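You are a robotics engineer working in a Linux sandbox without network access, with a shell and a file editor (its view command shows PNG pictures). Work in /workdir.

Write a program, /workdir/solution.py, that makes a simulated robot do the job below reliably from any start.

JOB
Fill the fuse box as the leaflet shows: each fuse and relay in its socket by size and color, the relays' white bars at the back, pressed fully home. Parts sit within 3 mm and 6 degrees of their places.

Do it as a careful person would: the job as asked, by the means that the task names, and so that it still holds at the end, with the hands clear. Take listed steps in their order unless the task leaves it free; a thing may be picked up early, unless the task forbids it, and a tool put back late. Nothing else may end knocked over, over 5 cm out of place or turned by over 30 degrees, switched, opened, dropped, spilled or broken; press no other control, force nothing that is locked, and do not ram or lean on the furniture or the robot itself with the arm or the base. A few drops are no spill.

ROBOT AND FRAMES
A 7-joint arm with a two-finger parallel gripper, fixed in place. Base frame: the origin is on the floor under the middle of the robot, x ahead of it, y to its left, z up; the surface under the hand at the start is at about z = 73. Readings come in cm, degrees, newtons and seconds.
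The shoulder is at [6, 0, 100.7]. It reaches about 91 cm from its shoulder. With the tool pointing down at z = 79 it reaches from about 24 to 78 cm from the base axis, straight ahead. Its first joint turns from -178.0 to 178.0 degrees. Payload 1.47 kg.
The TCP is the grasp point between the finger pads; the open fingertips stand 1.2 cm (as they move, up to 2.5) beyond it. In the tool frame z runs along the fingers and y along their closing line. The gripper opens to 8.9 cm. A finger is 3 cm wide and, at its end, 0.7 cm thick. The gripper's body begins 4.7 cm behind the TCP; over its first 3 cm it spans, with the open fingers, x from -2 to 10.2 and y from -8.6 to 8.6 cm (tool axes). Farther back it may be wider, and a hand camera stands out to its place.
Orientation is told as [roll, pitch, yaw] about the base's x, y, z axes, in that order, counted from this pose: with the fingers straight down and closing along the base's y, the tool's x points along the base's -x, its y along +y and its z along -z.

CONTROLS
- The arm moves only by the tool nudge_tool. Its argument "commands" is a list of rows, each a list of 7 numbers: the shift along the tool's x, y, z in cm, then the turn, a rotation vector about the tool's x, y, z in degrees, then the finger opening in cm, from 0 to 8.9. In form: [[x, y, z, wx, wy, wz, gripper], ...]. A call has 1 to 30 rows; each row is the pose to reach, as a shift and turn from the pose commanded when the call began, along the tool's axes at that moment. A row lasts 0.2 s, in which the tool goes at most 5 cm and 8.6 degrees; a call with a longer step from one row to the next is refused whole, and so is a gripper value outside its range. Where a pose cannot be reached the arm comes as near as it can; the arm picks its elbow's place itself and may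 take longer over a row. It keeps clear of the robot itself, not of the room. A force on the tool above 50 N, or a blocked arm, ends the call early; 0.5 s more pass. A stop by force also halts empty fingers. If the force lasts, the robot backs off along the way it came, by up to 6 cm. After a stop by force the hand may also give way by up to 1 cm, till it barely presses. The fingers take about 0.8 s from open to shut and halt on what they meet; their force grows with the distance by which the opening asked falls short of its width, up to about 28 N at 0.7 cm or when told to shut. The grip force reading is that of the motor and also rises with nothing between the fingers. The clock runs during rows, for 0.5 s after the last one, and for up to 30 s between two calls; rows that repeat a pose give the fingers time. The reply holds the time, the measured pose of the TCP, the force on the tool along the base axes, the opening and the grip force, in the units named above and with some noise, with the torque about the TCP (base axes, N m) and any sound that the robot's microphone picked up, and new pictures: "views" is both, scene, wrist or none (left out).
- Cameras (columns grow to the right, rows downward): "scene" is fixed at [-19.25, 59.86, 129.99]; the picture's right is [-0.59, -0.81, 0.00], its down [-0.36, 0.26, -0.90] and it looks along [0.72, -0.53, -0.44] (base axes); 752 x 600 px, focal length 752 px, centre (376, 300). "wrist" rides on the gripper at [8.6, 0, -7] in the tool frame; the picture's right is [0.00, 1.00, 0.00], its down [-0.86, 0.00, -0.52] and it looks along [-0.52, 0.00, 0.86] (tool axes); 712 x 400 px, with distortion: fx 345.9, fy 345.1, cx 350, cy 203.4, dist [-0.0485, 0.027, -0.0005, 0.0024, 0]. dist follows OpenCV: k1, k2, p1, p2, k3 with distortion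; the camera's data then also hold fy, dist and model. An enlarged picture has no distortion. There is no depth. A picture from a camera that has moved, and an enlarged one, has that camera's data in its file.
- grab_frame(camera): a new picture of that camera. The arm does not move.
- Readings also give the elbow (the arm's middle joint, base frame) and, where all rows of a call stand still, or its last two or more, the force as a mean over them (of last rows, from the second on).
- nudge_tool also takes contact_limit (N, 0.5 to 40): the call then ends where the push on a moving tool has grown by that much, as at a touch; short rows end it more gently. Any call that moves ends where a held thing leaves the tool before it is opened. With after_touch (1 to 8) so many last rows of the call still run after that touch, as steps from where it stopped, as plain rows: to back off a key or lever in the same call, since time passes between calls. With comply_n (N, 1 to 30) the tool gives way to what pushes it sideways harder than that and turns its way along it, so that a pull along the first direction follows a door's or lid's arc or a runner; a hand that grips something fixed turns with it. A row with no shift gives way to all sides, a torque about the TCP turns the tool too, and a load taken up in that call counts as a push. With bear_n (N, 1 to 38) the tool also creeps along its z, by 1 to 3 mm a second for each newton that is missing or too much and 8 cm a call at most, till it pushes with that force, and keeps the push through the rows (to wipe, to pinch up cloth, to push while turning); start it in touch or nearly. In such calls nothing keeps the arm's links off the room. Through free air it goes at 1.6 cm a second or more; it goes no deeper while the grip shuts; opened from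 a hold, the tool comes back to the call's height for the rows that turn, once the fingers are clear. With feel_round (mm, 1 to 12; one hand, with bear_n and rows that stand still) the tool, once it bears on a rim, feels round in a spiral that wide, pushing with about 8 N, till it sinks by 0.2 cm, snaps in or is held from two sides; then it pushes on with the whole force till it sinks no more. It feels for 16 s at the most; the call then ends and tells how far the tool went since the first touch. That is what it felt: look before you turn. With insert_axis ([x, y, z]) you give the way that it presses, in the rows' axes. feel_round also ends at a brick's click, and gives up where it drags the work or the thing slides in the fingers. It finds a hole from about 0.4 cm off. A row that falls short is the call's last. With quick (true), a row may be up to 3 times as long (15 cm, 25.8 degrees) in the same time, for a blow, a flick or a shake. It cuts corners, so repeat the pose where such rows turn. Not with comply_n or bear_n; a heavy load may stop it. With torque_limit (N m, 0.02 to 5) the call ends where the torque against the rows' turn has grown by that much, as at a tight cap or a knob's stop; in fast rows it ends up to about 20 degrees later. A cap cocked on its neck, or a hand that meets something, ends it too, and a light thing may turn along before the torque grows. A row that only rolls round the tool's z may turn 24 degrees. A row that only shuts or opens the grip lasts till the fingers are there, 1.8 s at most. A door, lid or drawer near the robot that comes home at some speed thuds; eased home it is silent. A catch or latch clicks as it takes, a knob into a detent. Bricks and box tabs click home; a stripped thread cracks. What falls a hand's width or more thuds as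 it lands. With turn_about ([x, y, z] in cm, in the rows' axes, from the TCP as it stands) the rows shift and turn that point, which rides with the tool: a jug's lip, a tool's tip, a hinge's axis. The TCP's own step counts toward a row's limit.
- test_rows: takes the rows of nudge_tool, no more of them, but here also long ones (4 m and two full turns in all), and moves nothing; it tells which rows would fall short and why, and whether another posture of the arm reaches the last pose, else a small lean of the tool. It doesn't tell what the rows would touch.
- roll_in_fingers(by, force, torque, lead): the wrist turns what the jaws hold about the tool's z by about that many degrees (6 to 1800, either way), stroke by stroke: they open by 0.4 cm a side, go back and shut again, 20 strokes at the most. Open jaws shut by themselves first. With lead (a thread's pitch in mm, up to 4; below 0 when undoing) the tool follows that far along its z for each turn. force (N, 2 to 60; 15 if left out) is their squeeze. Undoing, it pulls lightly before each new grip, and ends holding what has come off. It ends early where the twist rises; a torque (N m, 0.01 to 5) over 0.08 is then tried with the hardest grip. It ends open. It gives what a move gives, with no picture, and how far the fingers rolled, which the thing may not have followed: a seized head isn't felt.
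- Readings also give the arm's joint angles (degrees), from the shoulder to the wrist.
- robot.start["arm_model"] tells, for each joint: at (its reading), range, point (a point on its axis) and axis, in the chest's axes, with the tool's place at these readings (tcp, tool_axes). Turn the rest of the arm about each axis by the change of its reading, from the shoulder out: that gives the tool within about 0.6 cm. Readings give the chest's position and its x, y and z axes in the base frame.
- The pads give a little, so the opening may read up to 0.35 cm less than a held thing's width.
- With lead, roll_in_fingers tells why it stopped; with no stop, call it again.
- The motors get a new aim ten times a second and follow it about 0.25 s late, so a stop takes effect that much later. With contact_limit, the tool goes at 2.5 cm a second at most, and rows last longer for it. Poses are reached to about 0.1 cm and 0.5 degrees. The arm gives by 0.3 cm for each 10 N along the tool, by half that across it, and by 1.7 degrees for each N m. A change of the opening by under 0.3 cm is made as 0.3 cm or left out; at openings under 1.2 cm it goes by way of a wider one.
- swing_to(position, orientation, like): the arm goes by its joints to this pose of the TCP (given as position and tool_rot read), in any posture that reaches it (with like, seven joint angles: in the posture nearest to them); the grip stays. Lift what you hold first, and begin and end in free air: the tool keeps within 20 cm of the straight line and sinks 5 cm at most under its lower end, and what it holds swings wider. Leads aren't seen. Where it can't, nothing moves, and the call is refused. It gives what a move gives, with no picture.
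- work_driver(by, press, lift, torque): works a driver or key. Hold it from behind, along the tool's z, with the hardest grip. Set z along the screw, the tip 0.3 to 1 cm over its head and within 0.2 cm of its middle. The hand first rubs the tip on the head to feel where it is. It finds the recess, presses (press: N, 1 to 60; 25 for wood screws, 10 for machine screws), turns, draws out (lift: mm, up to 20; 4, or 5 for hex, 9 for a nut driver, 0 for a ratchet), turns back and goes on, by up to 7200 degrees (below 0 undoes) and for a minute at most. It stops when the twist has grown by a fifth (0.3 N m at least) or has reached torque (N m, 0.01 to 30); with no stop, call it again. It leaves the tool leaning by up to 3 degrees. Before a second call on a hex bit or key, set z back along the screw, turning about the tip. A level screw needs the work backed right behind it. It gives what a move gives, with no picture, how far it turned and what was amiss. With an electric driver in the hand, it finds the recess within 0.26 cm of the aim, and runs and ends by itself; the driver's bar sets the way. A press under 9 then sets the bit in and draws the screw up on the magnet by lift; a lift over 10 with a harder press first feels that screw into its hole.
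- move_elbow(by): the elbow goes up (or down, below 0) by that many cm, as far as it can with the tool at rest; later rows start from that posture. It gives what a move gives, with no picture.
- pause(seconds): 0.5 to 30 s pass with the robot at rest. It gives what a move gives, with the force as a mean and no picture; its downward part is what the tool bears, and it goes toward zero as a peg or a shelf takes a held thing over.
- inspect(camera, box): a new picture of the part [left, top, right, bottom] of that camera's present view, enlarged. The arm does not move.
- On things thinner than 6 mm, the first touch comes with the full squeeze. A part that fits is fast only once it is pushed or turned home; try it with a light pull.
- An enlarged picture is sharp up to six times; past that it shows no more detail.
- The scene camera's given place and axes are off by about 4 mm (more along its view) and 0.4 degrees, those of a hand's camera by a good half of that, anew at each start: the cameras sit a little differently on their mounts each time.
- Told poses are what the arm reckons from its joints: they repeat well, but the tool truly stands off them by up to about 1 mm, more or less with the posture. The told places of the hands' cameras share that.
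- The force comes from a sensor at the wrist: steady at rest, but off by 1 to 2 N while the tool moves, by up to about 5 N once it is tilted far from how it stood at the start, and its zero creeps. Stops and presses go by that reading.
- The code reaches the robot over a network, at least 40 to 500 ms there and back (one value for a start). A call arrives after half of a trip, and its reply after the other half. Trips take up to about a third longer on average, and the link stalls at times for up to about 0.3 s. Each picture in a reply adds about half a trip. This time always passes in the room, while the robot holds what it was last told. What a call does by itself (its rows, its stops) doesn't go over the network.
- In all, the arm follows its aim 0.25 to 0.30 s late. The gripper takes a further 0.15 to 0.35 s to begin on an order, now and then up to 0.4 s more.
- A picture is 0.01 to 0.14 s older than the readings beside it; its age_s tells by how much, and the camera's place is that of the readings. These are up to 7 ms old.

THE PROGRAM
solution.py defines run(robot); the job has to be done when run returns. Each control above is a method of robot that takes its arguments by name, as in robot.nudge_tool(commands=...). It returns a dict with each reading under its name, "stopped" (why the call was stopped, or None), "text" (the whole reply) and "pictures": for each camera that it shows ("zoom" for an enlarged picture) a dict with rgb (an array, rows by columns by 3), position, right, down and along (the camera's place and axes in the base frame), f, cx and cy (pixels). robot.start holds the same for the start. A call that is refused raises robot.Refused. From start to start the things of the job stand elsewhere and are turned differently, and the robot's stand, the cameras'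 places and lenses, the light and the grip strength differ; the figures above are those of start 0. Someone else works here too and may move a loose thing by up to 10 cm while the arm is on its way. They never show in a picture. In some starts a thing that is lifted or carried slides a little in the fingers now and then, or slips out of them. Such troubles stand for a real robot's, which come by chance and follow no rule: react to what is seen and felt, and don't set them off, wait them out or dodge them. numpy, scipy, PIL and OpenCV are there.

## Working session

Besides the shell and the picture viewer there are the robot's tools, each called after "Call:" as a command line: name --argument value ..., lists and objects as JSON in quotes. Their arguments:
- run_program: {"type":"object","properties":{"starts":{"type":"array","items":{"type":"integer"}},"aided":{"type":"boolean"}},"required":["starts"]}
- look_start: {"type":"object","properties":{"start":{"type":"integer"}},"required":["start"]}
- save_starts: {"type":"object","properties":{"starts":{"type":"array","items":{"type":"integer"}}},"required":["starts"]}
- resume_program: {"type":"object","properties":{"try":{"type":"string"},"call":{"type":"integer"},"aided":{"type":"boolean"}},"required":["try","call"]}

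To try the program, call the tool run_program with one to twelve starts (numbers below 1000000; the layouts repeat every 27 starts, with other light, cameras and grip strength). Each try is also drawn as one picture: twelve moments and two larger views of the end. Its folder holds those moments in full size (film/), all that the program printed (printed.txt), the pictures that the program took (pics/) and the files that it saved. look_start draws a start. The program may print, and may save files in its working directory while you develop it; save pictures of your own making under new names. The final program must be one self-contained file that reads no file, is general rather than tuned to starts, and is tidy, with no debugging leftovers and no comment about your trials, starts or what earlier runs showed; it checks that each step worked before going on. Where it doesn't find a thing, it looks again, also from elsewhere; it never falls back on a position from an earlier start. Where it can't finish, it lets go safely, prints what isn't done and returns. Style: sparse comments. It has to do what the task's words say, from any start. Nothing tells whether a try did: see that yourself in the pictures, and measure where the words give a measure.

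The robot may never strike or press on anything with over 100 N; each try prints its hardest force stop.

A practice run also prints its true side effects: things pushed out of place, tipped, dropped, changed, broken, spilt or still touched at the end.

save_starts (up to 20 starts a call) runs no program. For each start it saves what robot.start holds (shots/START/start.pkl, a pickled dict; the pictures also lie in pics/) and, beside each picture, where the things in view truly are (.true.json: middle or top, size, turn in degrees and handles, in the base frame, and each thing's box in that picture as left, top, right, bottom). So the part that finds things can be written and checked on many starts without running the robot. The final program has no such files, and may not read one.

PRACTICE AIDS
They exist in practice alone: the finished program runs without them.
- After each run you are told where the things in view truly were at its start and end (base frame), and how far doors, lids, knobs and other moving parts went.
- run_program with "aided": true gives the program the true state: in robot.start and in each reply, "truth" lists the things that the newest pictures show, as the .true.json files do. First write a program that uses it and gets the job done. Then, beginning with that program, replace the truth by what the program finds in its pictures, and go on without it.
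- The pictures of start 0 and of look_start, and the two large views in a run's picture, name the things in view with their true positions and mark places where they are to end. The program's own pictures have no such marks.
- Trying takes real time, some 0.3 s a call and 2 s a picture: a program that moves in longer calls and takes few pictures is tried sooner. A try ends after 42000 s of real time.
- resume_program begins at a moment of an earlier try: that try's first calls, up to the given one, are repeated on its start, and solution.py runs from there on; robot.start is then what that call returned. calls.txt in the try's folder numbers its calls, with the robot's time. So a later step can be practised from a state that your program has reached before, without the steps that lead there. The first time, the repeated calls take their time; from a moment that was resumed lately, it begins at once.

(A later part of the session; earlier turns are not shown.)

```bash
cd /workdir && cat src/a_geom.py src/b_things.py src/c_arm.py
```

```text
"""Fills the fuse box with its relays and fuses. Lengths are in cm, poses are 4x4 matrices."""
import itertools
from contextlib import suppress
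from dataclasses import dataclass, replace
from functools import cached_property, lru_cache

import cv2
import numpy as np
from numpy.lib.stride_tricks import sliding_window_view
from scipy import ndimage
from scipy.optimize import least_squares
from scipy.spatial.transform import Rotation

# ---------------------------------------------------------------- geometry

X, Y, Z = np.eye(3)
CORNERS = np.array(list(itertools.product((-1.0, 1.0), repeat=3)))


def norm(v):
    return np.linalg.norm(v, axis=-1)


def unit(v):
    return v / np.maximum(norm(v), 1e-9)[..., None]


def turn(axis, degrees):
    return Rotation.from_rotvec(np.multiply.outer(np.radians(degrees), axis)).as_matrix()


def pose(rotation=np.eye(3), position=(0, 0, 0)):
    shape = np.broadcast_shapes(np.shape(rotation)[:-2], np.shape(position)[:-1])
    T = np.zeros(shape + (4, 4))
    T[..., :3, :3], T[..., :3, 3], T[..., 3, 3] = rotation, position, 1
    return T


def flat_pose(x, y, z, yaw):
    return pose(turn(Z, yaw), (x, y, z))


def bearing(v):
    return np.degrees(np.arctan2(v[1], v[0]))


def yaw_of(T):
    return bearing(T[:, 0])


def inv(T):
    return np.linalg.inv(T)


def apply(T, points):
    points = np.asarray(points, float)
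    if T.ndim == 2:
        return points @ T[:3, :3].T + T[:3, 3]
    return points @ np.swapaxes(T[..., :3, :3], -1, -2) + T[..., None, :3, 3]


def shifted(T, by):
    return pose(T[..., :3, :3], T[..., :3, 3] + by)


def angle_between(A, B):
    cosine = ((A[..., :3, :3] * B[..., :3, :3]).sum((-1, -2)) - 1) / 2
    return np.degrees(np.arccos(np.clip(cosine, -1, 1)))


def grid(*axes):
    return np.stack(np.meshgrid(*axes, indexing="ij"), -1).reshape(-1, len(axes))


def block(low, high, T=np.eye(4)):
    """A solid cuboid, as the pose of its middle and its half sizes."""
    low, high = np.asarray(low, float), np.asarray(high, float)
    return T @ pose(position=(low + high) / 2), np.abs(high - low) / 2


def slab(top):
    return block((-50, -200, 0), (200, 200, top))


def placed(T, solids):
    return [(T @ S, half) for S, half in solids]


def grown(solids, by):
    return [(T, half + by) for T, half in solids]


def corners(solids):
    return np.concatenate([apply(T, CORNERS * half) for T, half in solids])


def near(point, solids, reach):
    return [solid for solid in solids if distance(point, [solid]) < reach]


def distance(points, solids):
    """Signed distance from each point to the nearest solid."""
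    points = np.asarray(points, np.float32)
    flat = np.ascontiguousarray(points.reshape(-1, 3).T)
    best = np.full(flat.shape[1], 99, np.float32)
    for T, half in solids:
        T = T.astype(np.float32)
        d = np.abs(T[:3, :3].T @ (flat - T[:3, 3:])) - half.astype(np.float32)[:, None]
        best = np.minimum(best, np.sqrt((np.maximum(d, 0) ** 2).sum(0)) + np.minimum(d.max(0), 0))
    return best.reshape(points.shape[:-1])


def separation(T, a, b):
    """The gap between a cuboid at the origin and one at each of the poses T, by their half sizes."""
    R, t = T[:, :3, :3], T[:, :3, 3]
    S, j, k = np.abs(R), [1, 2, 0], [2, 0, 1]
    faces = np.maximum(np.abs(t) - a - S @ b, np.abs((t[:, None] @ R)[:, 0]) - a @ S - b)
    edges = (np.abs(t[:, k, None] * R[:, j] - t[:, j, None] * R[:, k]) - a[j, None] * S[:, k]
             - a[k, None] * S[:, j] - b[j] * S[:, :, k] - b[k] * S[:, :, j])
    return np.maximum(faces.max(1), ((edges - 1e-3) / np.sqrt(1.000001 - R ** 2)).max((1, 2)))


def clearance(poses, solids, obstacles, most=1.0):
    """The least gap between the obstacles and the solids, carried to each of the poses."""
    gaps = np.full(len(poses), float(most))
    for S, half in solids:
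        live = np.flatnonzero(gaps > -0.3)
        T = poses[live] @ S
        for obstacle in obstacles:
            close = distance(T[:, :3, 3], [obstacle]) - norm(half) < gaps[live]
            if close.any():
                gap = separation(inv(obstacle[0]) @ T[close], obstacle[1], half)
                gaps[live[close]] = np.minimum(gaps[live[close]], gap)
    return gaps


def edges(solid, chamfer=0.0, spacing=0.25):
    """Points along a solid's edges, each with its stretch of the edge and the two faces' normals."""
    (T, half), rows = solid, []
    for along, a, b in itertools.permutations(np.eye(3)):
        length = 2 * (half @ along - 0.15)
        count = int(np.ceil(length / spacing))
        for n, m, i in itertools.product((a, -a), (b, -b), range(count)):
            point = along * length * ((i + 0.5) / count - 0.5) + n * half + m * (half - chamfer)
            rows.append((point, along * length / count, n, unit(n + m)))
    return carried(T, np.array(rows))


def carried(T, outline):
    outline = (outline.reshape(-1, 3) @ T[:3, :3].T).reshape(outline.shape)
    outline[:, 0] += T[:3, 3]
    return outline


def hidden(eye, points, solids):
    """Whether a solid lies between the eye and each point."""
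    result = np.zeros(len(points), bool)
    for T, half in solids:
        start = ((eye - T[:3, 3]) @ T[:3, :3]).reshape(-1, 3).T
        ray = T[:3, :3].T @ (points - eye).T + 1e-9
        a, b = (-half[:, None] - start) / ray, (half[:, None] - start) / ray
        enter, leave = np.minimum(a, b).max(0), np.maximum(a, b).min(0)
        result |= (enter < leave) & (enter < 1) & (leave > 0)
    return result


# ---------------------------------------------------------------- the things

@dataclass(frozen=True)
class Kind:
    """A part's shape. Its origin lies under the middle of its body, with z up and the bar at +x."""
    name: str
    size: tuple
    pin: float
    blades: tuple  # x, y, width along x, width along y
    window: tuple = None

    @property
    def keyed(self):
        return self.window is None

    @property
    def middle(self):
        return Z * self.size[2] / 2

    def gripped_at(self, axis):
        """The point midway between fingers that close along this axis."""
        return self.middle - Z * self.pin / 2 * (axis == 2)

    @cached_property
    def body(self):
        return pose(position=self.middle), np.array(self.size) / 2

    @cached_property
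    def prongs(self):
        return [block((x - a / 2, y - b / 2, -self.pin), (x + a / 2, y + b / 2, 0))
                for x, y, a, b in self.blades]

    @cached_property
    def solids(self):
        return [self.body, block(corners(self.prongs).min(0), corners(self.prongs).max(0))]

    @cached_property
    def cores(self):
        """Solids that hide what lies behind the part, but not its own edges."""
        return grown([self.body], -0.07) + grown(self.prongs, -0.02)

    @cached_property
    def prints(self):
        """A relay's white bar, or a fuse's two windows."""
        x, y, z = self.body[1]
        if self.keyed:
            return [block((x - 0.49, 0.13 - y, 2 * z), (x - 0.12, y - 0.13, 2 * z + 0.01))]
        width, low, high = self.window
        return [block((-width / 2, side * y, low), (width / 2, side * (y + 0.01), high)) for side in (-1, 1)]

    @cached_property
    def outline(self):
        return np.concatenate([edges(self.body, 0.1)] + [edges(s) for s in self.prongs + self.prints])


LARGE = Kind("large relay", (2.8, 2.8, 2.6), 1.1,
             ((0, 0.84, 0.63, 0.08), (0, -0.84, 0.63, 0.08),
              (0.84, 0, 0.08, 0.63), (-0.8, 0, 0.63, 0.08)))
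SMALL = Kind("small relay", (2.3, 1.55, 2.6), 1.1,
             ((0.7, 0.45, 0.48, 0.08), (0.7, -0.45, 0.48, 0.08),
              (0, 0, 0.08, 0.63), (-0.75, 0, 0.08, 0.63)))
CARTRIDGE = Kind("cartridge fuse", (1.7, 1.3, 2.1), 1.0,
                 ((0, 0.36, 0.8, 0.08), (0, -0.36, 0.8, 0.08)), (0.76, 0.6, 1.4))
MAXI = Kind("maxi fuse", (2.9, 0.9, 2.2), 1.2,
            ((0.815, 0, 0.8, 0.08), (-0.815, 0, 0.8, 0.08)), (1.3, 0.6, 1.4))

# The leaflet's steps: the kind, its row's place on the box, the pitch, the colours from the left.
STEPS = ((LARGE, 6.2, 5.2, ("black", "grey", "grey", "black")),
         (SMALL, 2.0, 5.2, ("blue", "black", "blue", "black")),
         (CARTRIDGE, -1.8, 3.4, ("pink", "green", "red", "pink", "yellow", "green")),
         (MAXI, -6.0, 3.4, ("orange", "yellow", "blue", "green", "orange", "yellow")))


@dataclass(eq=False)
class Socket:
    kind: Kind
    colour: str
    number: int
    place: np.ndarray

    def __str__(self):
        return f"{self.kind.name} {self.number} ({self.colour})"

    def takes(self, part):
        return (part.kind, part.colour) == (self.kind, self.colour)


SOCKETS = [Socket(kind, colour, i + 1, np.array([x, pitch * ((len(colours) - 1) / 2 - i), 0]))
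           for kind, x, pitch, colours in STEPS for i, colour in enumerate(colours)]

HUES = {"red": 0, "orange": 28, "yellow": 53, "green": 138, "blue": 218, "pink": 321}
TAN = np.array([0.16, 0.05, -0.21])

# The box is told from the middle of its top, a tray likewise, the leaflet from its lower edge.
TABLE_GUESS, BOX_HEIGHT, TRAY_HEIGHT = 73.0, 4.23, 1.8
HOUSING = block((-9.3, -11, -BOX_HEIGHT), (9.3, 11, -0.03))
PLATE = block((-9.65, -13.8, -BOX_HEIGHT), (9.65, 13.8, -3.73))
FITTINGS = [block((9, -8.2, -3.3), (13.9, -5.8, -0.75)),
            *(block((-1.4, 11 * y, -3.8), (1.4, 12.9 * y, -3.0)) for y in (-1, 1)),
            *(block((-0.55, 11.5 * y, -3.8), (0.55, 12.6 * y, -2.5)) for y in (-1, 1)),
            *(block((8 * x, 12.2 * y, -3.8), (9.2 * x, 13.4 * y, -3.1)) for x in (-1, 1) for y in (-1, 1))]
TRAY = block((-7.9, -10.8, -TRAY_HEIGHT), (7.9, 10.8, 0))
PAGE = pose(turn(Y, -60), (0, 0, 0.3))
LEAFLET = [block((-0.3, -21.2, -0.5), (30, 21.2, 0.1), PAGE), block((0, -21.2, 0), (22, 21.2, 0.3))]
# The leaflet's pictures: x, y, height, width, turn, darkness.
PANELS = ((19.7, 15.3, 4.9, 7.6, -10, 1), (18.2, 5.2, 4.6, 7.8, -10, 0.5), (18.3, -4.8, 4.6, 7.8, -10, 0.5),
          (18.3, -14.9, 4.6, 7.8, -10, 0.5), (5.2, 14.9, 4.6, 7.8, -10, 0.5), (6.2, 2.5, 7.2, 11.8, -10, 1),
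          (5.2, -12.5, 8.4, 12.1, 0, 1), (28.1, 13.3, 2, 13.5, 0, 0.45), (12.6, -11.6, 1.4, 13, 0, 0.45))


# ---------------------------------------------------------------- the arm

class Trouble(Exception):
    """A step did not work."""


class Chain:
    """The arm's kinematics, for many postures at a time."""

    def __init__(self, start):
        model, chest = start["arm_model"], np.array(start["chest position"])
        self.zero, self.range = np.radians(model["at"]), np.radians(model["range"])
        self.points, self.axes = np.array(model["point"]) + chest, unit(np.array(model["axis"]))
        rotation = Rotation.from_matrix(np.transpose(model["tool_axes"])).as_matrix()
        self.tool = pose(rotation, model["tcp"] + chest)

    def forward(self, q):
        """The tool's poses, and each joint's point and axis."""
        T, points, axes = np.tile(np.eye(4), (len(q), 1, 1)), [], []
        for point, axis, angle in zip(self.points, self.axes, (q - self.zero).T):
            points.append(T[:, :3, :3] @ point + T[:, :3, 3])
            axes.append(T[:, :3, :3] @ axis)
            R = turn(axis, np.degrees(angle))
            T = T @ pose(R, point - R @ point)
        return T @ self.tool, np.stack(points, 1), np.stack(axes, 1)

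    def solve(self, goals, q, rounds=30):
        """Postures near q that reach the goals, with the elbow up and the joints off their ends."""
        low = self.range[:, 0] + np.radians([15, 10, 15, 20, 18, 30, 20])
        high = self.range[:, 1] - np.radians([15, 10, 15, 15, 18, 30, 20])
        swivel = np.diag([0, 0, 1e-4, 0, 0, 0, 0])
        q = np.array(np.broadcast_to(q, (len(goals), 7)))
        for i in range(rounds):
            T, points, axes = self.forward(q)
            twist = Rotation.from_matrix(goals[:, :3, :3] @ T[:, :3, :3].swapaxes(1, 2)).as_rotvec()
            error = np.c_[(goals[:, :3, 3] - T[:, :3, 3]) / 25, twist]
            J = np.concatenate([np.cross(axes, T[:, None, :3, 3] - points) / 25, axes], 2)
            over = np.clip(q, low, high) - q
            damping = 2e-4 + 0.05 * norm(error)[:, None] + 0.3 * (over != 0)
            A = J @ J.swapaxes(1, 2) + swivel + damping[:, None] * np.eye(7)
            b = J @ error[..., None] + (0.3 * over - q @ swivel)[..., None]
            step = np.linalg.solve(A, b)[..., 0]
            q += step / np.maximum(1, np.abs(step).max(1, keepdims=True) / 0.5)
        return q, norm(error) < 0.008

    def postures(self, goals):
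        """Several postures for each goal, with a cost that is infinite where one falls short."""
        wrists = np.array([(0, 1, -2.1), (0, 1, 0), (0, 1, 2.1), (2, -0.8, -1.6), (2, -0.8, 1.6),
                           (-2, -0.8, -1.6), (-2, -0.8, 1.6)])
        many = np.repeat(goals, len(wrists), 0)
        away = many[:, :3, 3] - 22 * many[:, :3, 2] - self.points[0]
        q = np.zeros((len(many), 7))
        q[:, 0], q[:, 1], q[:, 3] = np.arctan2(away[:, 1], away[:, 0]), 0.4, 1.7
        q[:, 4:] = np.tile(wrists, (len(goals), 1))
        q, reached = self.solve(many, q)
        a = np.degrees(q)
        easy = np.clip(a, (-80, -35, 0, 45, -80, -45, -125), (80, 85, 0, 148, 80, 120, 125))
        cost = np.abs(a - easy) @ (1 / np.array([15, 15, 40, 15, 50, 20, 40]))
        reached &= (a[:, 3] < 158) & (a[:, 5] > -68)
        return q.reshape(len(goals), -1, 7), np.where(reached, cost, np.inf).reshape(len(goals), -1)

    def strain(self, goals):
        """The cost of the best posture for each goal; goals that are nearly alike are solved once."""
        rough = np.round(goals / (0.01, 0.01, 0.01, 0.5)).reshape(-1, 16)
        _, firsts, same = np.unique(rough, axis=0, return_index=True, return_inverse=True)
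        return self.postures(goals.reshape(-1, 4, 4)[firsts])[1].min(1)[same].reshape(goals.shape[:-2])

    def links(self, q):
        """Points along the forearm and the wrist."""
        T, points, axes = self.forward(q)
        elbow, wrist = points[:, 3], points[:, 5]
        flange = T[:, :3, 3] - 24.7 * T[:, :3, 2]
        share = np.linspace(0, 1, 9)[:, None, None]
        return np.concatenate([elbow + share * (wrist - elbow), wrist - share * 20 * axes[:, 4],
                               wrist + share[::4] * (flange - wrist)]).swapaxes(0, 1)


def fingertip(gap):
    """How far the fingertips stand beyond the TCP."""
    return np.sqrt(5.5 ** 2 - (gap / 2 - 0.9) ** 2) - 3.0


def finger_solids(gap):
    tip, y = fingertip(gap), gap / 2
    shapes = (((-1.5, y, tip - 4.1), (1.5, y + 0.7, tip)),
              ((-0.8, y + 0.7, tip - 4.1), (0.8, y + 1.35, tip - 0.8)),
              ((-1.55, y + 0.2, tip - 7.2), (1.55, y + 1.7, tip - 3.9)),
              ((-0.9, y + 1.7, tip - 7.2), (0.9, y + 3.0, tip - 4.8)),
              ((-0.9, y + 3.0, tip - 9.0), (0.9, y + 4.3, tip - 6.0)))
    return [block(np.multiply(low, (1, side, 1)), np.multiply(high, (1, side, 1)))
            for low, high in shapes for side in (-1, 1)]


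def skin(solids, spacing):
    """Points all over the solids' faces."""
    points = []
    for T, half in solids:
        inside = grid(*[np.linspace(-1, 1, int(np.ceil(2 * h / spacing)) + 1) for h in half])
        points.append(apply(T, inside[np.abs(inside).max(1) == 1] * half))
    return np.concatenate(points)


CAMERA = pose(turn(Y, -31), (8.6, 0, -7))
PALM = grown([block((-2.2, -5.2, -8), (2.2, 5.2, -4.7)), block((-5.8, -1.6, -12), (-3.6, 1.6, -8)),
              block((-1.2, -1.3, -2.5), (1.2, 1.3, 0.1), CAMERA), block((-7.5, -0.5, -2), (0, 0.5, -1), CAMERA),
              block((-3.2, -5.2, -15), (3.2, 5.2, -8)), block((-3.6, -3.6, -28), (3.6, 3.6, -15))], 0.4)


class Arm:
    """The robot's controls in terms of poses."""

    def __init__(self, robot):
        self.robot, self.chain = robot, Chain(robot.start)
        self.read(robot.start)
        self.opening = min(self.gap, 8.9)
        self.lens = np.zeros(6)
        self.frame = robot.grab_frame(camera="wrist")["pictures"]["wrist"]
        self.mount = inv(self.T) @ View(self.frame).T

    def read(self, reply):
        rotation = Rotation.from_euler("xyz", reply["tool_rot"], degrees=True).as_matrix()
        self.T = pose(rotation @ np.diag([-1, 1, -1]), reply["position"])
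        self.q, self.gap = np.radians(reply["joint angles"]), reply["finger_gap"]
        self.force, self.stopped = np.array(reply["wrist_force"]), reply["stopped"]
        self.heard = str(reply.get("heard") or "")  #DEV

    @property
    def position(self):
        return self.T[:3, 3]

    def rows(self, rows, **options):
        commands = [[float(v) for v in (*row, self.opening)] for row in rows]
        self.read(self.robot.nudge_tool(commands=commands, **options))

    def line(self, goal, step=3.0, settle=0, **options):
        change = inv(self.T) @ goal
        row = np.r_[change[:3, 3], Rotation.from_matrix(change[:3, :3]).as_rotvec(degrees=True)]
        count = int(np.clip(np.ceil(max(norm(row[:3]) / step, norm(row[3:]) / 7)), 1, 30 - settle))
        self.rows([row * min(1, (i + 1) / count) for i in range(count + settle)], **options)

    def shift(self, by, **options):
        self.line(shifted(self.T, by), **options)

    def swing(self, goal, q):
        angles = Rotation.from_matrix(goal[:3, :3] @ np.diag([-1, 1, -1])).as_euler("xyz", degrees=True)
        try:
            self.read(self.robot.swing_to(position=goal[:3, 3].tolist(), orientation=angles.tolist(),
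                                          like=np.degrees(q).tolist()))
        except self.robot.Refused:
            return False
        return True

    def grip(self, opening):
        if opening != self.opening:
            self.opening = opening
            self.rows(np.zeros((3, 6)))

    def rest(self):
        self.read(self.robot.pause(seconds=0.5))

    def camera_at(self, T):
        """The wrist camera as it would stand with the tool at T."""
        C = T @ self.mount
        told = dict(self.frame, right=C[:3, 0], down=C[:3, 1], along=C[:3, 2], position=C[:3, 3])
        return View(told, self.lens, placed(T, finger_solids(self.gap)))

    def picture(self):
        told = self.robot.grab_frame(camera="wrist")["pictures"]["wrist"]
        return View(told, self.lens, placed(self.T, finger_solids(self.gap)))

    def close_up(self, point, radius):
        camera = self.camera_at(self.T)
        size = camera.size
        share = np.clip(2 * radius * camera.f[0] / camera.depth(point) / size[1], 1 / 6, 1)
        half = size * share / 2
        middle = np.clip(camera.project(point), half, size - half)
        box = [int(round(v)) for v in (*(middle - half), *(middle + half))]
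        told = self.robot.inspect(camera="wrist", box=box)["pictures"]["zoom"]
        return View(told, self.lens, camera.fingers)
```

```bash
cd /workdir && cat src/d_view.py src/e_fit.py
```

```text
# ---------------------------------------------------------------- pictures

class View:
    """A picture and its camera. The lens corrects the told place and axes."""

    def __init__(self, told, lens=np.zeros(6), fingers=()):
        self.told, self.rgb, self.fingers = told, told["rgb"], list(fingers)
        self.f = np.array([told["f"], told.get("fy") or told["f"]])
        self.centre = np.array([told["cx"], told["cy"]]) - 0.5
        self.size = np.array(self.rgb.shape[1::-1])
        self.dist = np.array(told["dist"] if told.get("dist") is not None else np.zeros(5), float)
        self.correct(lens)

    def correct(self, lens):
        told = self.told
        axes = Rotation.from_matrix(np.transpose([told["right"], told["down"], told["along"]]))
        error = Rotation.from_rotvec(lens[3:6], degrees=True)
        self.T = pose(axes.as_matrix(), told["position"]) @ pose(error.as_matrix(), lens[:3])
        self.eye = self.T[:3, 3]

    def depth(self, points):
        return (points - self.eye) @ self.T[:3, 2]

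    def project(self, points):
        local = (points - self.eye) @ self.T[:3, :3]
        depth = np.maximum(local[..., 2], 0.1)
        x, y = local[..., 0] / depth, local[..., 1] / depth
        if self.dist.any():
            k1, k2, p1, p2, k3 = self.dist
            x, y = np.clip(x, -1.6, 1.6), np.clip(y, -1.2, 1.2)
            r = x * x + y * y
            x, y = (x * k + 2 * p1 * x * y + p2 * (r + 2 * x * x),
                    y * k + 2 * p2 * x * y + p1 * (r + 2 * y * y))
        return np.stack([x, y], -1) * self.f + self.centre

    def on_plane(self, pixels, z):
        flat = (np.reshape(pixels, (-1, 1, 2)) - self.centre) / self.f
        flat = cv2.undistortPoints(flat, np.eye(3), self.dist)[:, 0]
        rays = np.c_[flat, np.ones(len(flat))] @ self.T[:3, :3].T
        return self.eye + rays * (z - self.eye[2]) / np.minimum(rays[:, 2:], -1e-3)

    def shows(self, points, border=2):
        pixels = self.project(points)
        return ((pixels > border) & (pixels < self.size - 1 - border)).all(-1) & (self.depth(points) > 1)

    def sample(self, points, image=None):
        """The colours at a two-dimensional array of points."""
        return cv2.remap(self.rgb if image is None else image, self.project(points).astype(np.float32),
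                         None, cv2.INTER_LINEAR, borderMode=cv2.BORDER_REPLICATE).astype(np.float32)

    def cover(self, solids, grow=0.0):
        """The pixels that the solids cover."""
        mask = np.zeros(self.rgb.shape[:2], np.uint8)
        for T, half in solids:
            points = skin([(T, half + grow)], 6)
            pixels = self.project(points[self.depth(points) > 0.5])
            if len(pixels) > 2:
                hull = cv2.convexHull(np.clip(pixels * 8, -8e4, 8e4).astype(np.int32))
                cv2.fillConvexPoly(mask, hull, 1, shift=3)
        return mask > 0


def sheet(T, half, scale):
    """A raster of points on the xy plane of T, with rows along x."""
    nx, ny = np.round(np.multiply(half, scale)).astype(int)
    points = grid(np.arange(-nx, nx + 1) / scale, np.arange(-ny, ny + 1) / scale, [0])
    return apply(T, points).reshape(2 * nx + 1, 2 * ny + 1, 3)


def blur(image, sigma):
    return cv2.GaussianBlur(np.asarray(image, np.float32), (0, 0), sigma)


def summit(scores):
    """The highest score and its offset from the middle of the array, to a fraction of a cell."""
    at = np.unravel_index(scores.argmax(), scores.shape)
    offset = at - (np.array(scores.shape) - 1) / 2
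    for axis, (line, i) in enumerate(((scores[:, at[1]], at[0]), (scores[at[0]], at[1]))):
        if 0 < i < len(line) - 1:
            a, b, c = line[i - 1:i + 2]
            offset[axis] += 0.5 * (a - c) / min(a - 2 * b + c, -1e-9)
    return scores[at], offset


# ---------------------------------------------------------------- finding the box

def socket_marks(kind, points, soft):
    """How light the print round a socket is at these points of its frame."""
    def inside(x, y, a, b):
        d = np.maximum(np.abs(points[..., 0] - x) - a / 2, np.abs(points[..., 1] - y) - b / 2)
        return np.clip(0.5 - d / soft, 0, 1)

    a, b, _ = kind.size
    marks = inside(0, -0.02, a + 0.3, b + 0.3) - inside(0, -0.02, a + 0.14, b + 0.14)
    if kind.keyed:
        marks += inside(a / 2 + 0.3, 0, 0.22, b - 0.28)
    for x, y, a, b in kind.blades:
        marks += 0.6 * inside(x, y, a + 0.27, b + 0.27) - 0.8 * inside(x, y, a + 0.12, b + 0.12)
    return marks.astype(np.float32)


def find_box(view, z):
    """The pose of the box's top in one picture, and how well it matches."""
    def band(image):
        return blur(image, 1.0) - blur(image, 4.0)

    scale = 4
    points = sheet(np.eye(4), (16, 16), scale)
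    drawing = np.where((np.abs(points[..., :2]) < HOUSING[1][:2] - 0.1).all(-1), 0, 0.3)
    for socket in SOCKETS:
        local = points - socket.place
        label = (np.abs(local[..., 0] + socket.kind.size[0] / 2 + 0.6) < 0.3) & (np.abs(local[..., 1]) < 0.8)
        drawing += socket_marks(socket.kind, local, 1 / scale) + 0.4 * label
    area = flat_pose(60, 0, z, 0)
    points = sheet(area, (48, 70), 2 * scale)
    image = cv2.pyrDown(np.log(view.sample(points).mean(-1) + 30))
    image = np.clip(band(image), -0.1, 0.1) * view.shows(points[::2, ::2])
    image += np.random.default_rng(0).normal(0, 0.01, image.shape).astype(np.float32)
    found = []
    for yaw in range(-180, 180, 3):
        template = band(ndimage.rotate(drawing, yaw, reshape=False, order=1, mode="nearest"))
        scores = cv2.matchTemplate(image, np.clip(template, -0.08, 0.08), cv2.TM_CCORR_NORMED)
        score, offset = summit(scores)
        found.append((score, area @ flat_pose(*offset / scale, 0, yaw)))
    return max(found, key=lambda item: item[0])


def sight_sockets(view, box, sockets, reach, blockers=()):
    """The sockets that the picture shows: their places on the box and their pixels."""
    places, pixels, scale = [], [], 30
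    for socket in sockets:
        T, half = box @ pose(position=socket.place), np.array(socket.kind.size[:2]) / 2 + 0.28
        rim = sheet(T, half, 1).reshape(-1, 3)
        if not view.shows(rim).all() or hidden(view.eye, rim, view.fingers + list(blockers)).mean() > 0.2:
            continue
        template = blur(socket_marks(socket.kind, sheet(np.eye(4), half, scale), 1 / scale), 1.0)
        image = view.sample(sheet(T, half + reach, scale)).mean(-1)
        score, offset = summit(cv2.matchTemplate(image, template, cv2.TM_CCOEFF_NORMED))
        if score > 0.55:
            places.append(socket.place)
            pixels.append(view.project(apply(T, (*offset / scale, 0))))
    return np.reshape(places, (-1, 3)), np.reshape(pixels, (-1, 2))


def calibrate(views, box, lens, reach):
    """The box's pose and the camera's errors that best explain the sockets in all the views."""
    sights = [sight_sockets(view, box, SOCKETS, reach) for view in views]
    if sum(len(places) for places, _ in sights) < 6 * len(views):
        raise Trouble("the box's sockets are not in view")

    def misfit(v):
        errors = [0.1 * v[4:], [0.03 * (v[2] - box[2, 3])]]
        for view, (places, pixels) in zip(views, sights):
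            view.correct(v[4:])
            points = apply(flat_pose(*v[:4]), places)
            errors.append(((view.project(points) - pixels) * view.depth(points)[:, None] / view.f).ravel())
        return np.concatenate(errors)

    best = least_squares(misfit, np.r_[box[:3, 3], yaw_of(box), lens], loss="soft_l1", f_scale=0.03).x
    if np.median(np.abs(misfit(best))) > 0.06:
        raise Trouble("the box's sockets do not fit its shape")
    return flat_pose(*best[:4]), best[4:]


# ---------------------------------------------------------------- fitting shapes to pictures

def contour(view, outline, blockers):
    """The points of an outline that show as edges, and their stretches."""
    sight = view.eye - outline[:, 0]
    rim = outline[((outline[:, 2] * sight).sum(1) > 0) != ((outline[:, 3] * sight).sum(1) > 0)]
    rim = rim[~hidden(view.eye, rim[:, 0], blockers)]
    return rim[:, 0], rim[:, 1]


def match_edges(view, points, stretches, reach):
    """The picture's edge near each point: its direction from there, distance, strength and length."""
    sight = unit(points - view.eye)
    across = np.cross(sight, stretches)
    length, across = norm(across), unit(across)
    step = max(0.7 * np.median(view.depth(points)) / view.f[0], 0.012)
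    steps = np.arange(-np.ceil(reach / step) - 3, np.ceil(reach / step) + 4) * step
    line = points[:, None] + steps[:, None] * across[:, None]
    colours = np.mean([view.sample(line + t * stretches[:, None]) for t in np.linspace(-0.4, 0.4, 5)], 0)
    slope = norm(ndimage.gaussian_filter1d(np.log(colours + 40), 1.2, axis=1, order=1, mode="nearest"))
    a, b, c = slope[:, :-2], slope[:, 1:-1], slope[:, 2:]
    offsets = steps[1:-1] + step * np.clip(0.5 * (a - c) / np.minimum(a - 2 * b + c, -1e-9), -1, 1)
    strength = b ** 2 / (b ** 2 + 0.013 ** 2) * ((b >= a) & (b >= c))
    best = np.arange(len(points)), (strength * np.exp(-(offsets / reach) ** 2)).argmax(1)
    return across, offsets[best], strength[best], length


def fit_outline(views, outline, cores, T, blockers, reaches, slack=(1.0, 20.0)):
    """Moves a shape onto the pictures' edges. Gives its pose, the share of its contour that is
    found, and the contour's length. The slack, in cm and degrees, holds it near where it began.
    Each view may be shifted a little, since the arm's error varies with its posture."""
    start, pivot, shifts = T, cores[0][0][:3, 3], np.zeros((len(views), 3))
    spread = np.r_[np.ones(3) * slack[0], np.ones(3) * np.radians(slack[1]), np.full(shifts.size, 0.04)]
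    hold = np.diag(0.02 / spread) ** 2
    for count, reach in enumerate([*reaches, reaches[-1]]):
        middle, rows = apply(T, pivot), []
        for view, shift, own in zip(views, shifts, np.eye(len(views))):
            seen = shifted(T, shift)
            points, stretches = contour(view, carried(seen, outline), placed(seen, cores) + blockers + view.fingers)
            points, stretches = points[view.shows(points, 5)], stretches[view.shows(points, 5)]
            if len(points):
                across, *match = match_edges(view, points, stretches, reach)
                rows.append((np.c_[across, np.cross(points - middle, across), np.kron(own, across)], *match))
        if not rows:
            return T, 0.0, 0.0
        J, offsets, strength, length = map(np.concatenate, zip(*rows))
        weights = length * strength * np.exp(-(offsets / reach / 0.8) ** 2)
        if count == len(reaches):
            return shifted(T, shifts.mean(0)), weights.sum() / length.sum(), length.sum()
        turned = Rotation.from_matrix(T[:3, :3] @ start[:3, :3].T).as_rotvec()
        moved = np.r_[middle - apply(start, pivot), turned, shifts.ravel()]
        step = np.linalg.solve(J.T * weights @ J + hold, J.T @ (weights * offsets) - hold @ moved)
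        R = Rotation.from_rotvec(step[3:6]).as_matrix()
        T, shifts = pose(R, middle + step[:3] - R @ middle) @ T, shifts + step[6:].reshape(-1, 3)


@dataclass(eq=False)
class Part:
    kind: Kind
    T: np.ndarray
    share: float = 0.0
    length: float = 0.0
    colour: str = None

    @property
    def middle(self):
        return apply(self.T, self.kind.middle)

    @property
    def solids(self):
        return placed(self.T, self.kind.solids)

    @property
    def evidence(self):
        upside_down = self.T[2, 2] < -0.8
        return (self.share - 0.35 - 0.15 * upside_down) * self.length


CLEAR = 0.78  # the share of its contour at which a fit is beyond doubt
ROUGH, FINE = (0.35, 0.3, 0.25, 0.2, 0.15, 0.1, 0.08, 0.06), (0.15, 0.1, 0.08, 0.06, 0.06)


def fit_part(views, kind, T, blockers, reaches=ROUGH, slack=(1.0, 20.0)):
    return Part(kind, *fit_outline(views, kind.outline, kind.cores, T, blockers, reaches, slack))


def edge_maps(view, centre, scale):
    """The picture's edges, laid on a level plane and sorted into twelve directions."""
    image = blur(np.log(view.sample(sheet(pose(position=centre), (7, 7), 3 * scale)) + 40), 0.9)
    gx, gy = np.gradient(image, axis=(0, 1))
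    tensor = ((gx + 1j * gy) ** 2).sum(-1)
    strength, maps = np.abs(tensor) / (np.abs(tensor) + 0.025 ** 2), []
    for k in range(12):
        aligned = strength * np.maximum(-np.cos(np.angle(tensor) - k * np.pi / 6), 0) ** 3
        maps.append(blur(cv2.dilate(aligned.astype(np.float32), np.ones((3, 3))), 1.5)[::3, ::3])
    return np.array(maps)


def rests(kind, leaning=False):
    """The turns that put one of a part's faces down or, for a leaning part, any side of it."""
    if leaning:
        sides = [turn(Y, tilt) @ turn(Z, roll) for tilt in range(18, 180, 18)
                 for roll in np.arange(0, 179, 180 / round(10 * np.sin(np.radians(tilt))))]
    else:
        sides = [np.eye(3), turn(X, 90), turn(Y, 90), turn(X, 180)] + [turn(X, -90), turn(Y, -90)] * kind.keyed
    return (turn(Z, np.arange(0, 360, 15 if leaning else 10))[:, None] @ sides).reshape(-1, 3, 3)


def resting(kind, R, spot, sunk=False):
    """The pose of a part that rests on a spot, turned by R; a sunk one has its blades in a hole."""
    lowest = (corners([kind.body] if sunk else kind.solids) @ R[2]).min()
    return pose(R, spot - (R @ kind.middle) * (1, 1, 0) - Z * lowest)


def likely_poses(views, centre, guesses, blockers, count):
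    """Slides each guessed kind and pose over the pictures, and gives those that match best."""
    scale, reach = 10, 18
    windows = [sliding_window_view(edge_maps(view, centre, scale) - 0.35, (2 * reach + 1,) * 2, (1, 2))
               for view in views]
    found = []
    for kind, T in guesses:
        shape, solids = carried(T, kind.outline), placed(T, kind.cores[:1])
        solids += near(apply(T, -Z * kind.pin / 2), blockers, -0.3) if T[2, 2] > 0.99 else []
        scores = 0
        for view, window in zip(views, windows):
            points, stretches = contour(view, shape, solids)
            a, b = (view.eye + (p - view.eye) * (centre[2] - view.eye[2]) / (p - view.eye)[:, 2:]
                    for p in (points, points + stretches))
            k = np.round(np.arctan2((b - a)[:, 1], (b - a)[:, 0]) * 12 / np.pi).astype(int) % 12
            i, j = np.clip(np.round((a - centre + 7)[:, :2] * scale - reach), 0, window.shape[1] - 1).T.astype(int)
            scores = scores + np.tensordot(norm(b - a).astype(np.float32), window[k, i, j], 1)
        score, offset = summit(scores)
        found.append((score, kind, shifted(T, (*offset / scale, 0))))
    return [item[1:] for item in sorted(found, key=lambda item: -item[0])[:count]]


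def best_turned(views, part, blockers):
    """The best of the poses in which the part's body would look the same."""
    size, fits = np.array(part.kind.size), [part]
    for R in Rotation.create_group("O").as_matrix():
        if np.abs(np.abs(R) @ size - size).max() < 0.45:
            T = part.T @ pose(R, part.kind.middle - R @ part.kind.middle)
            fits.append(fit_part(views, part.kind, T, blockers, (0.25, *FINE)))
    return max(fits, key=lambda fit: fit.evidence)


def best_slid(views, held, tool, fit):
    """A held part's pose after a slide between the pads, if that suits the views better than the fit."""
    def merit(other):
        return other.share - 0.1 * norm(other.middle - apply(tool, held.middle)) - angle_between(other.T, T) / 300

    T, steps = tool @ held.T, np.linspace(-0.6, 0.6, 7)
    slides = [tool @ pose(turn(Y, angle), held.middle + (x, 0, z)) @ shifted(held.T, -held.middle)
              for x, z, angle in grid(steps, steps + 0.2, range(-18, 19, 6))]
    likely = sorted((fit_part(views, held.kind, slide, [], (0.12,), (0.1, 2)) for slide in slides), key=merit)
    fits = [fit_part(views, held.kind, other.T, [], FINE, (0.1, 2)) for other in likely[-12:]]
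    best = max(fits + [fit_part(views, held.kind, T, [], ROUGH, (0.3, 6))], key=merit)
    return best if merit(best) > fit.share + 0.08 else fit


def recognise(views, centre, kinds, levels, blockers, leaning=False):
    """The part that the views show near the centre, resting at one of the levels."""
    guesses = []
    for kind, (z, holed) in itertools.product(kinds, levels):
        for R in rests(kind, leaning):
            for sunk in range(1 + (holed and R[2, 2] > 0.8)):
                guesses.append((kind, resting(kind, R, np.r_[centre[:2], z], sunk)))
    likely = likely_poses(views, centre, guesses, blockers, 48 if leaning else 16)
    return max((fit_part(views, kind, T, blockers) for kind, T in likely), key=lambda fit: fit.evidence)


def top_seen(views, part):
    """Whether the views tell which way round the part lies."""
    return not part.kind.keyed or any(unit(view.eye - part.middle) @ part.T[:3, 2] > 0.25 for view in views)


def colour_of(views, part, white, blockers):
    """Goes by the hue of the upper faces, and by the darkest face, which has the least glare."""
    shades, weights = [], []
    for view, axis, side in itertools.product(views, np.eye(3), (-1, 1)):
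        local = grid(*[[side] if a else np.linspace(-0.75, 0.75, 5) for a in axis])
        points = apply(part.T, part.kind.middle + part.kind.body[1] * local[(np.abs(local) == 0.75).any(1)])
        points = points[view.shows(points) & ~hidden(view.eye, points, blockers + view.fingers)]
        normal = part.T[:3, :3] @ axis * side
        if len(points) > 5 and unit(view.eye - part.middle) @ normal > 0.25:
            shades.append(np.median(view.sample(points[None])[0], 0) / white)
            weights.append(np.exp(5 * normal[2]))
    if not shades:
        return None
    shade = np.average(shades, 0, weights)
    if np.ptp(shade) < 0.19:
        colour = "black" if np.mean(shades, 1).min() < 0.52 else "grey"
    else:
        colour = min(HUES, key=lambda name: abs((hue(shade) - HUES[name] + 180) % 360 - 180))
    return colour if any((s.kind, s.colour) == (part.kind, colour) for s in SOCKETS) else None


def squared(held):
    """A part's pose in the tool's frame, once the pads have centred it and turned it flat."""
    R = held.T[:3, :3]
    axis = np.abs(R[1]).argmax()
    twist = Rotation.from_rotvec(np.cross(R[:, axis] * np.sign(R[1, axis]), Y)).as_matrix()
    middle = held.kind.gripped_at(axis)
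    return pose(twist @ R, apply(held.T, middle) * (1, 0, 1) - twist @ R @ middle)
```

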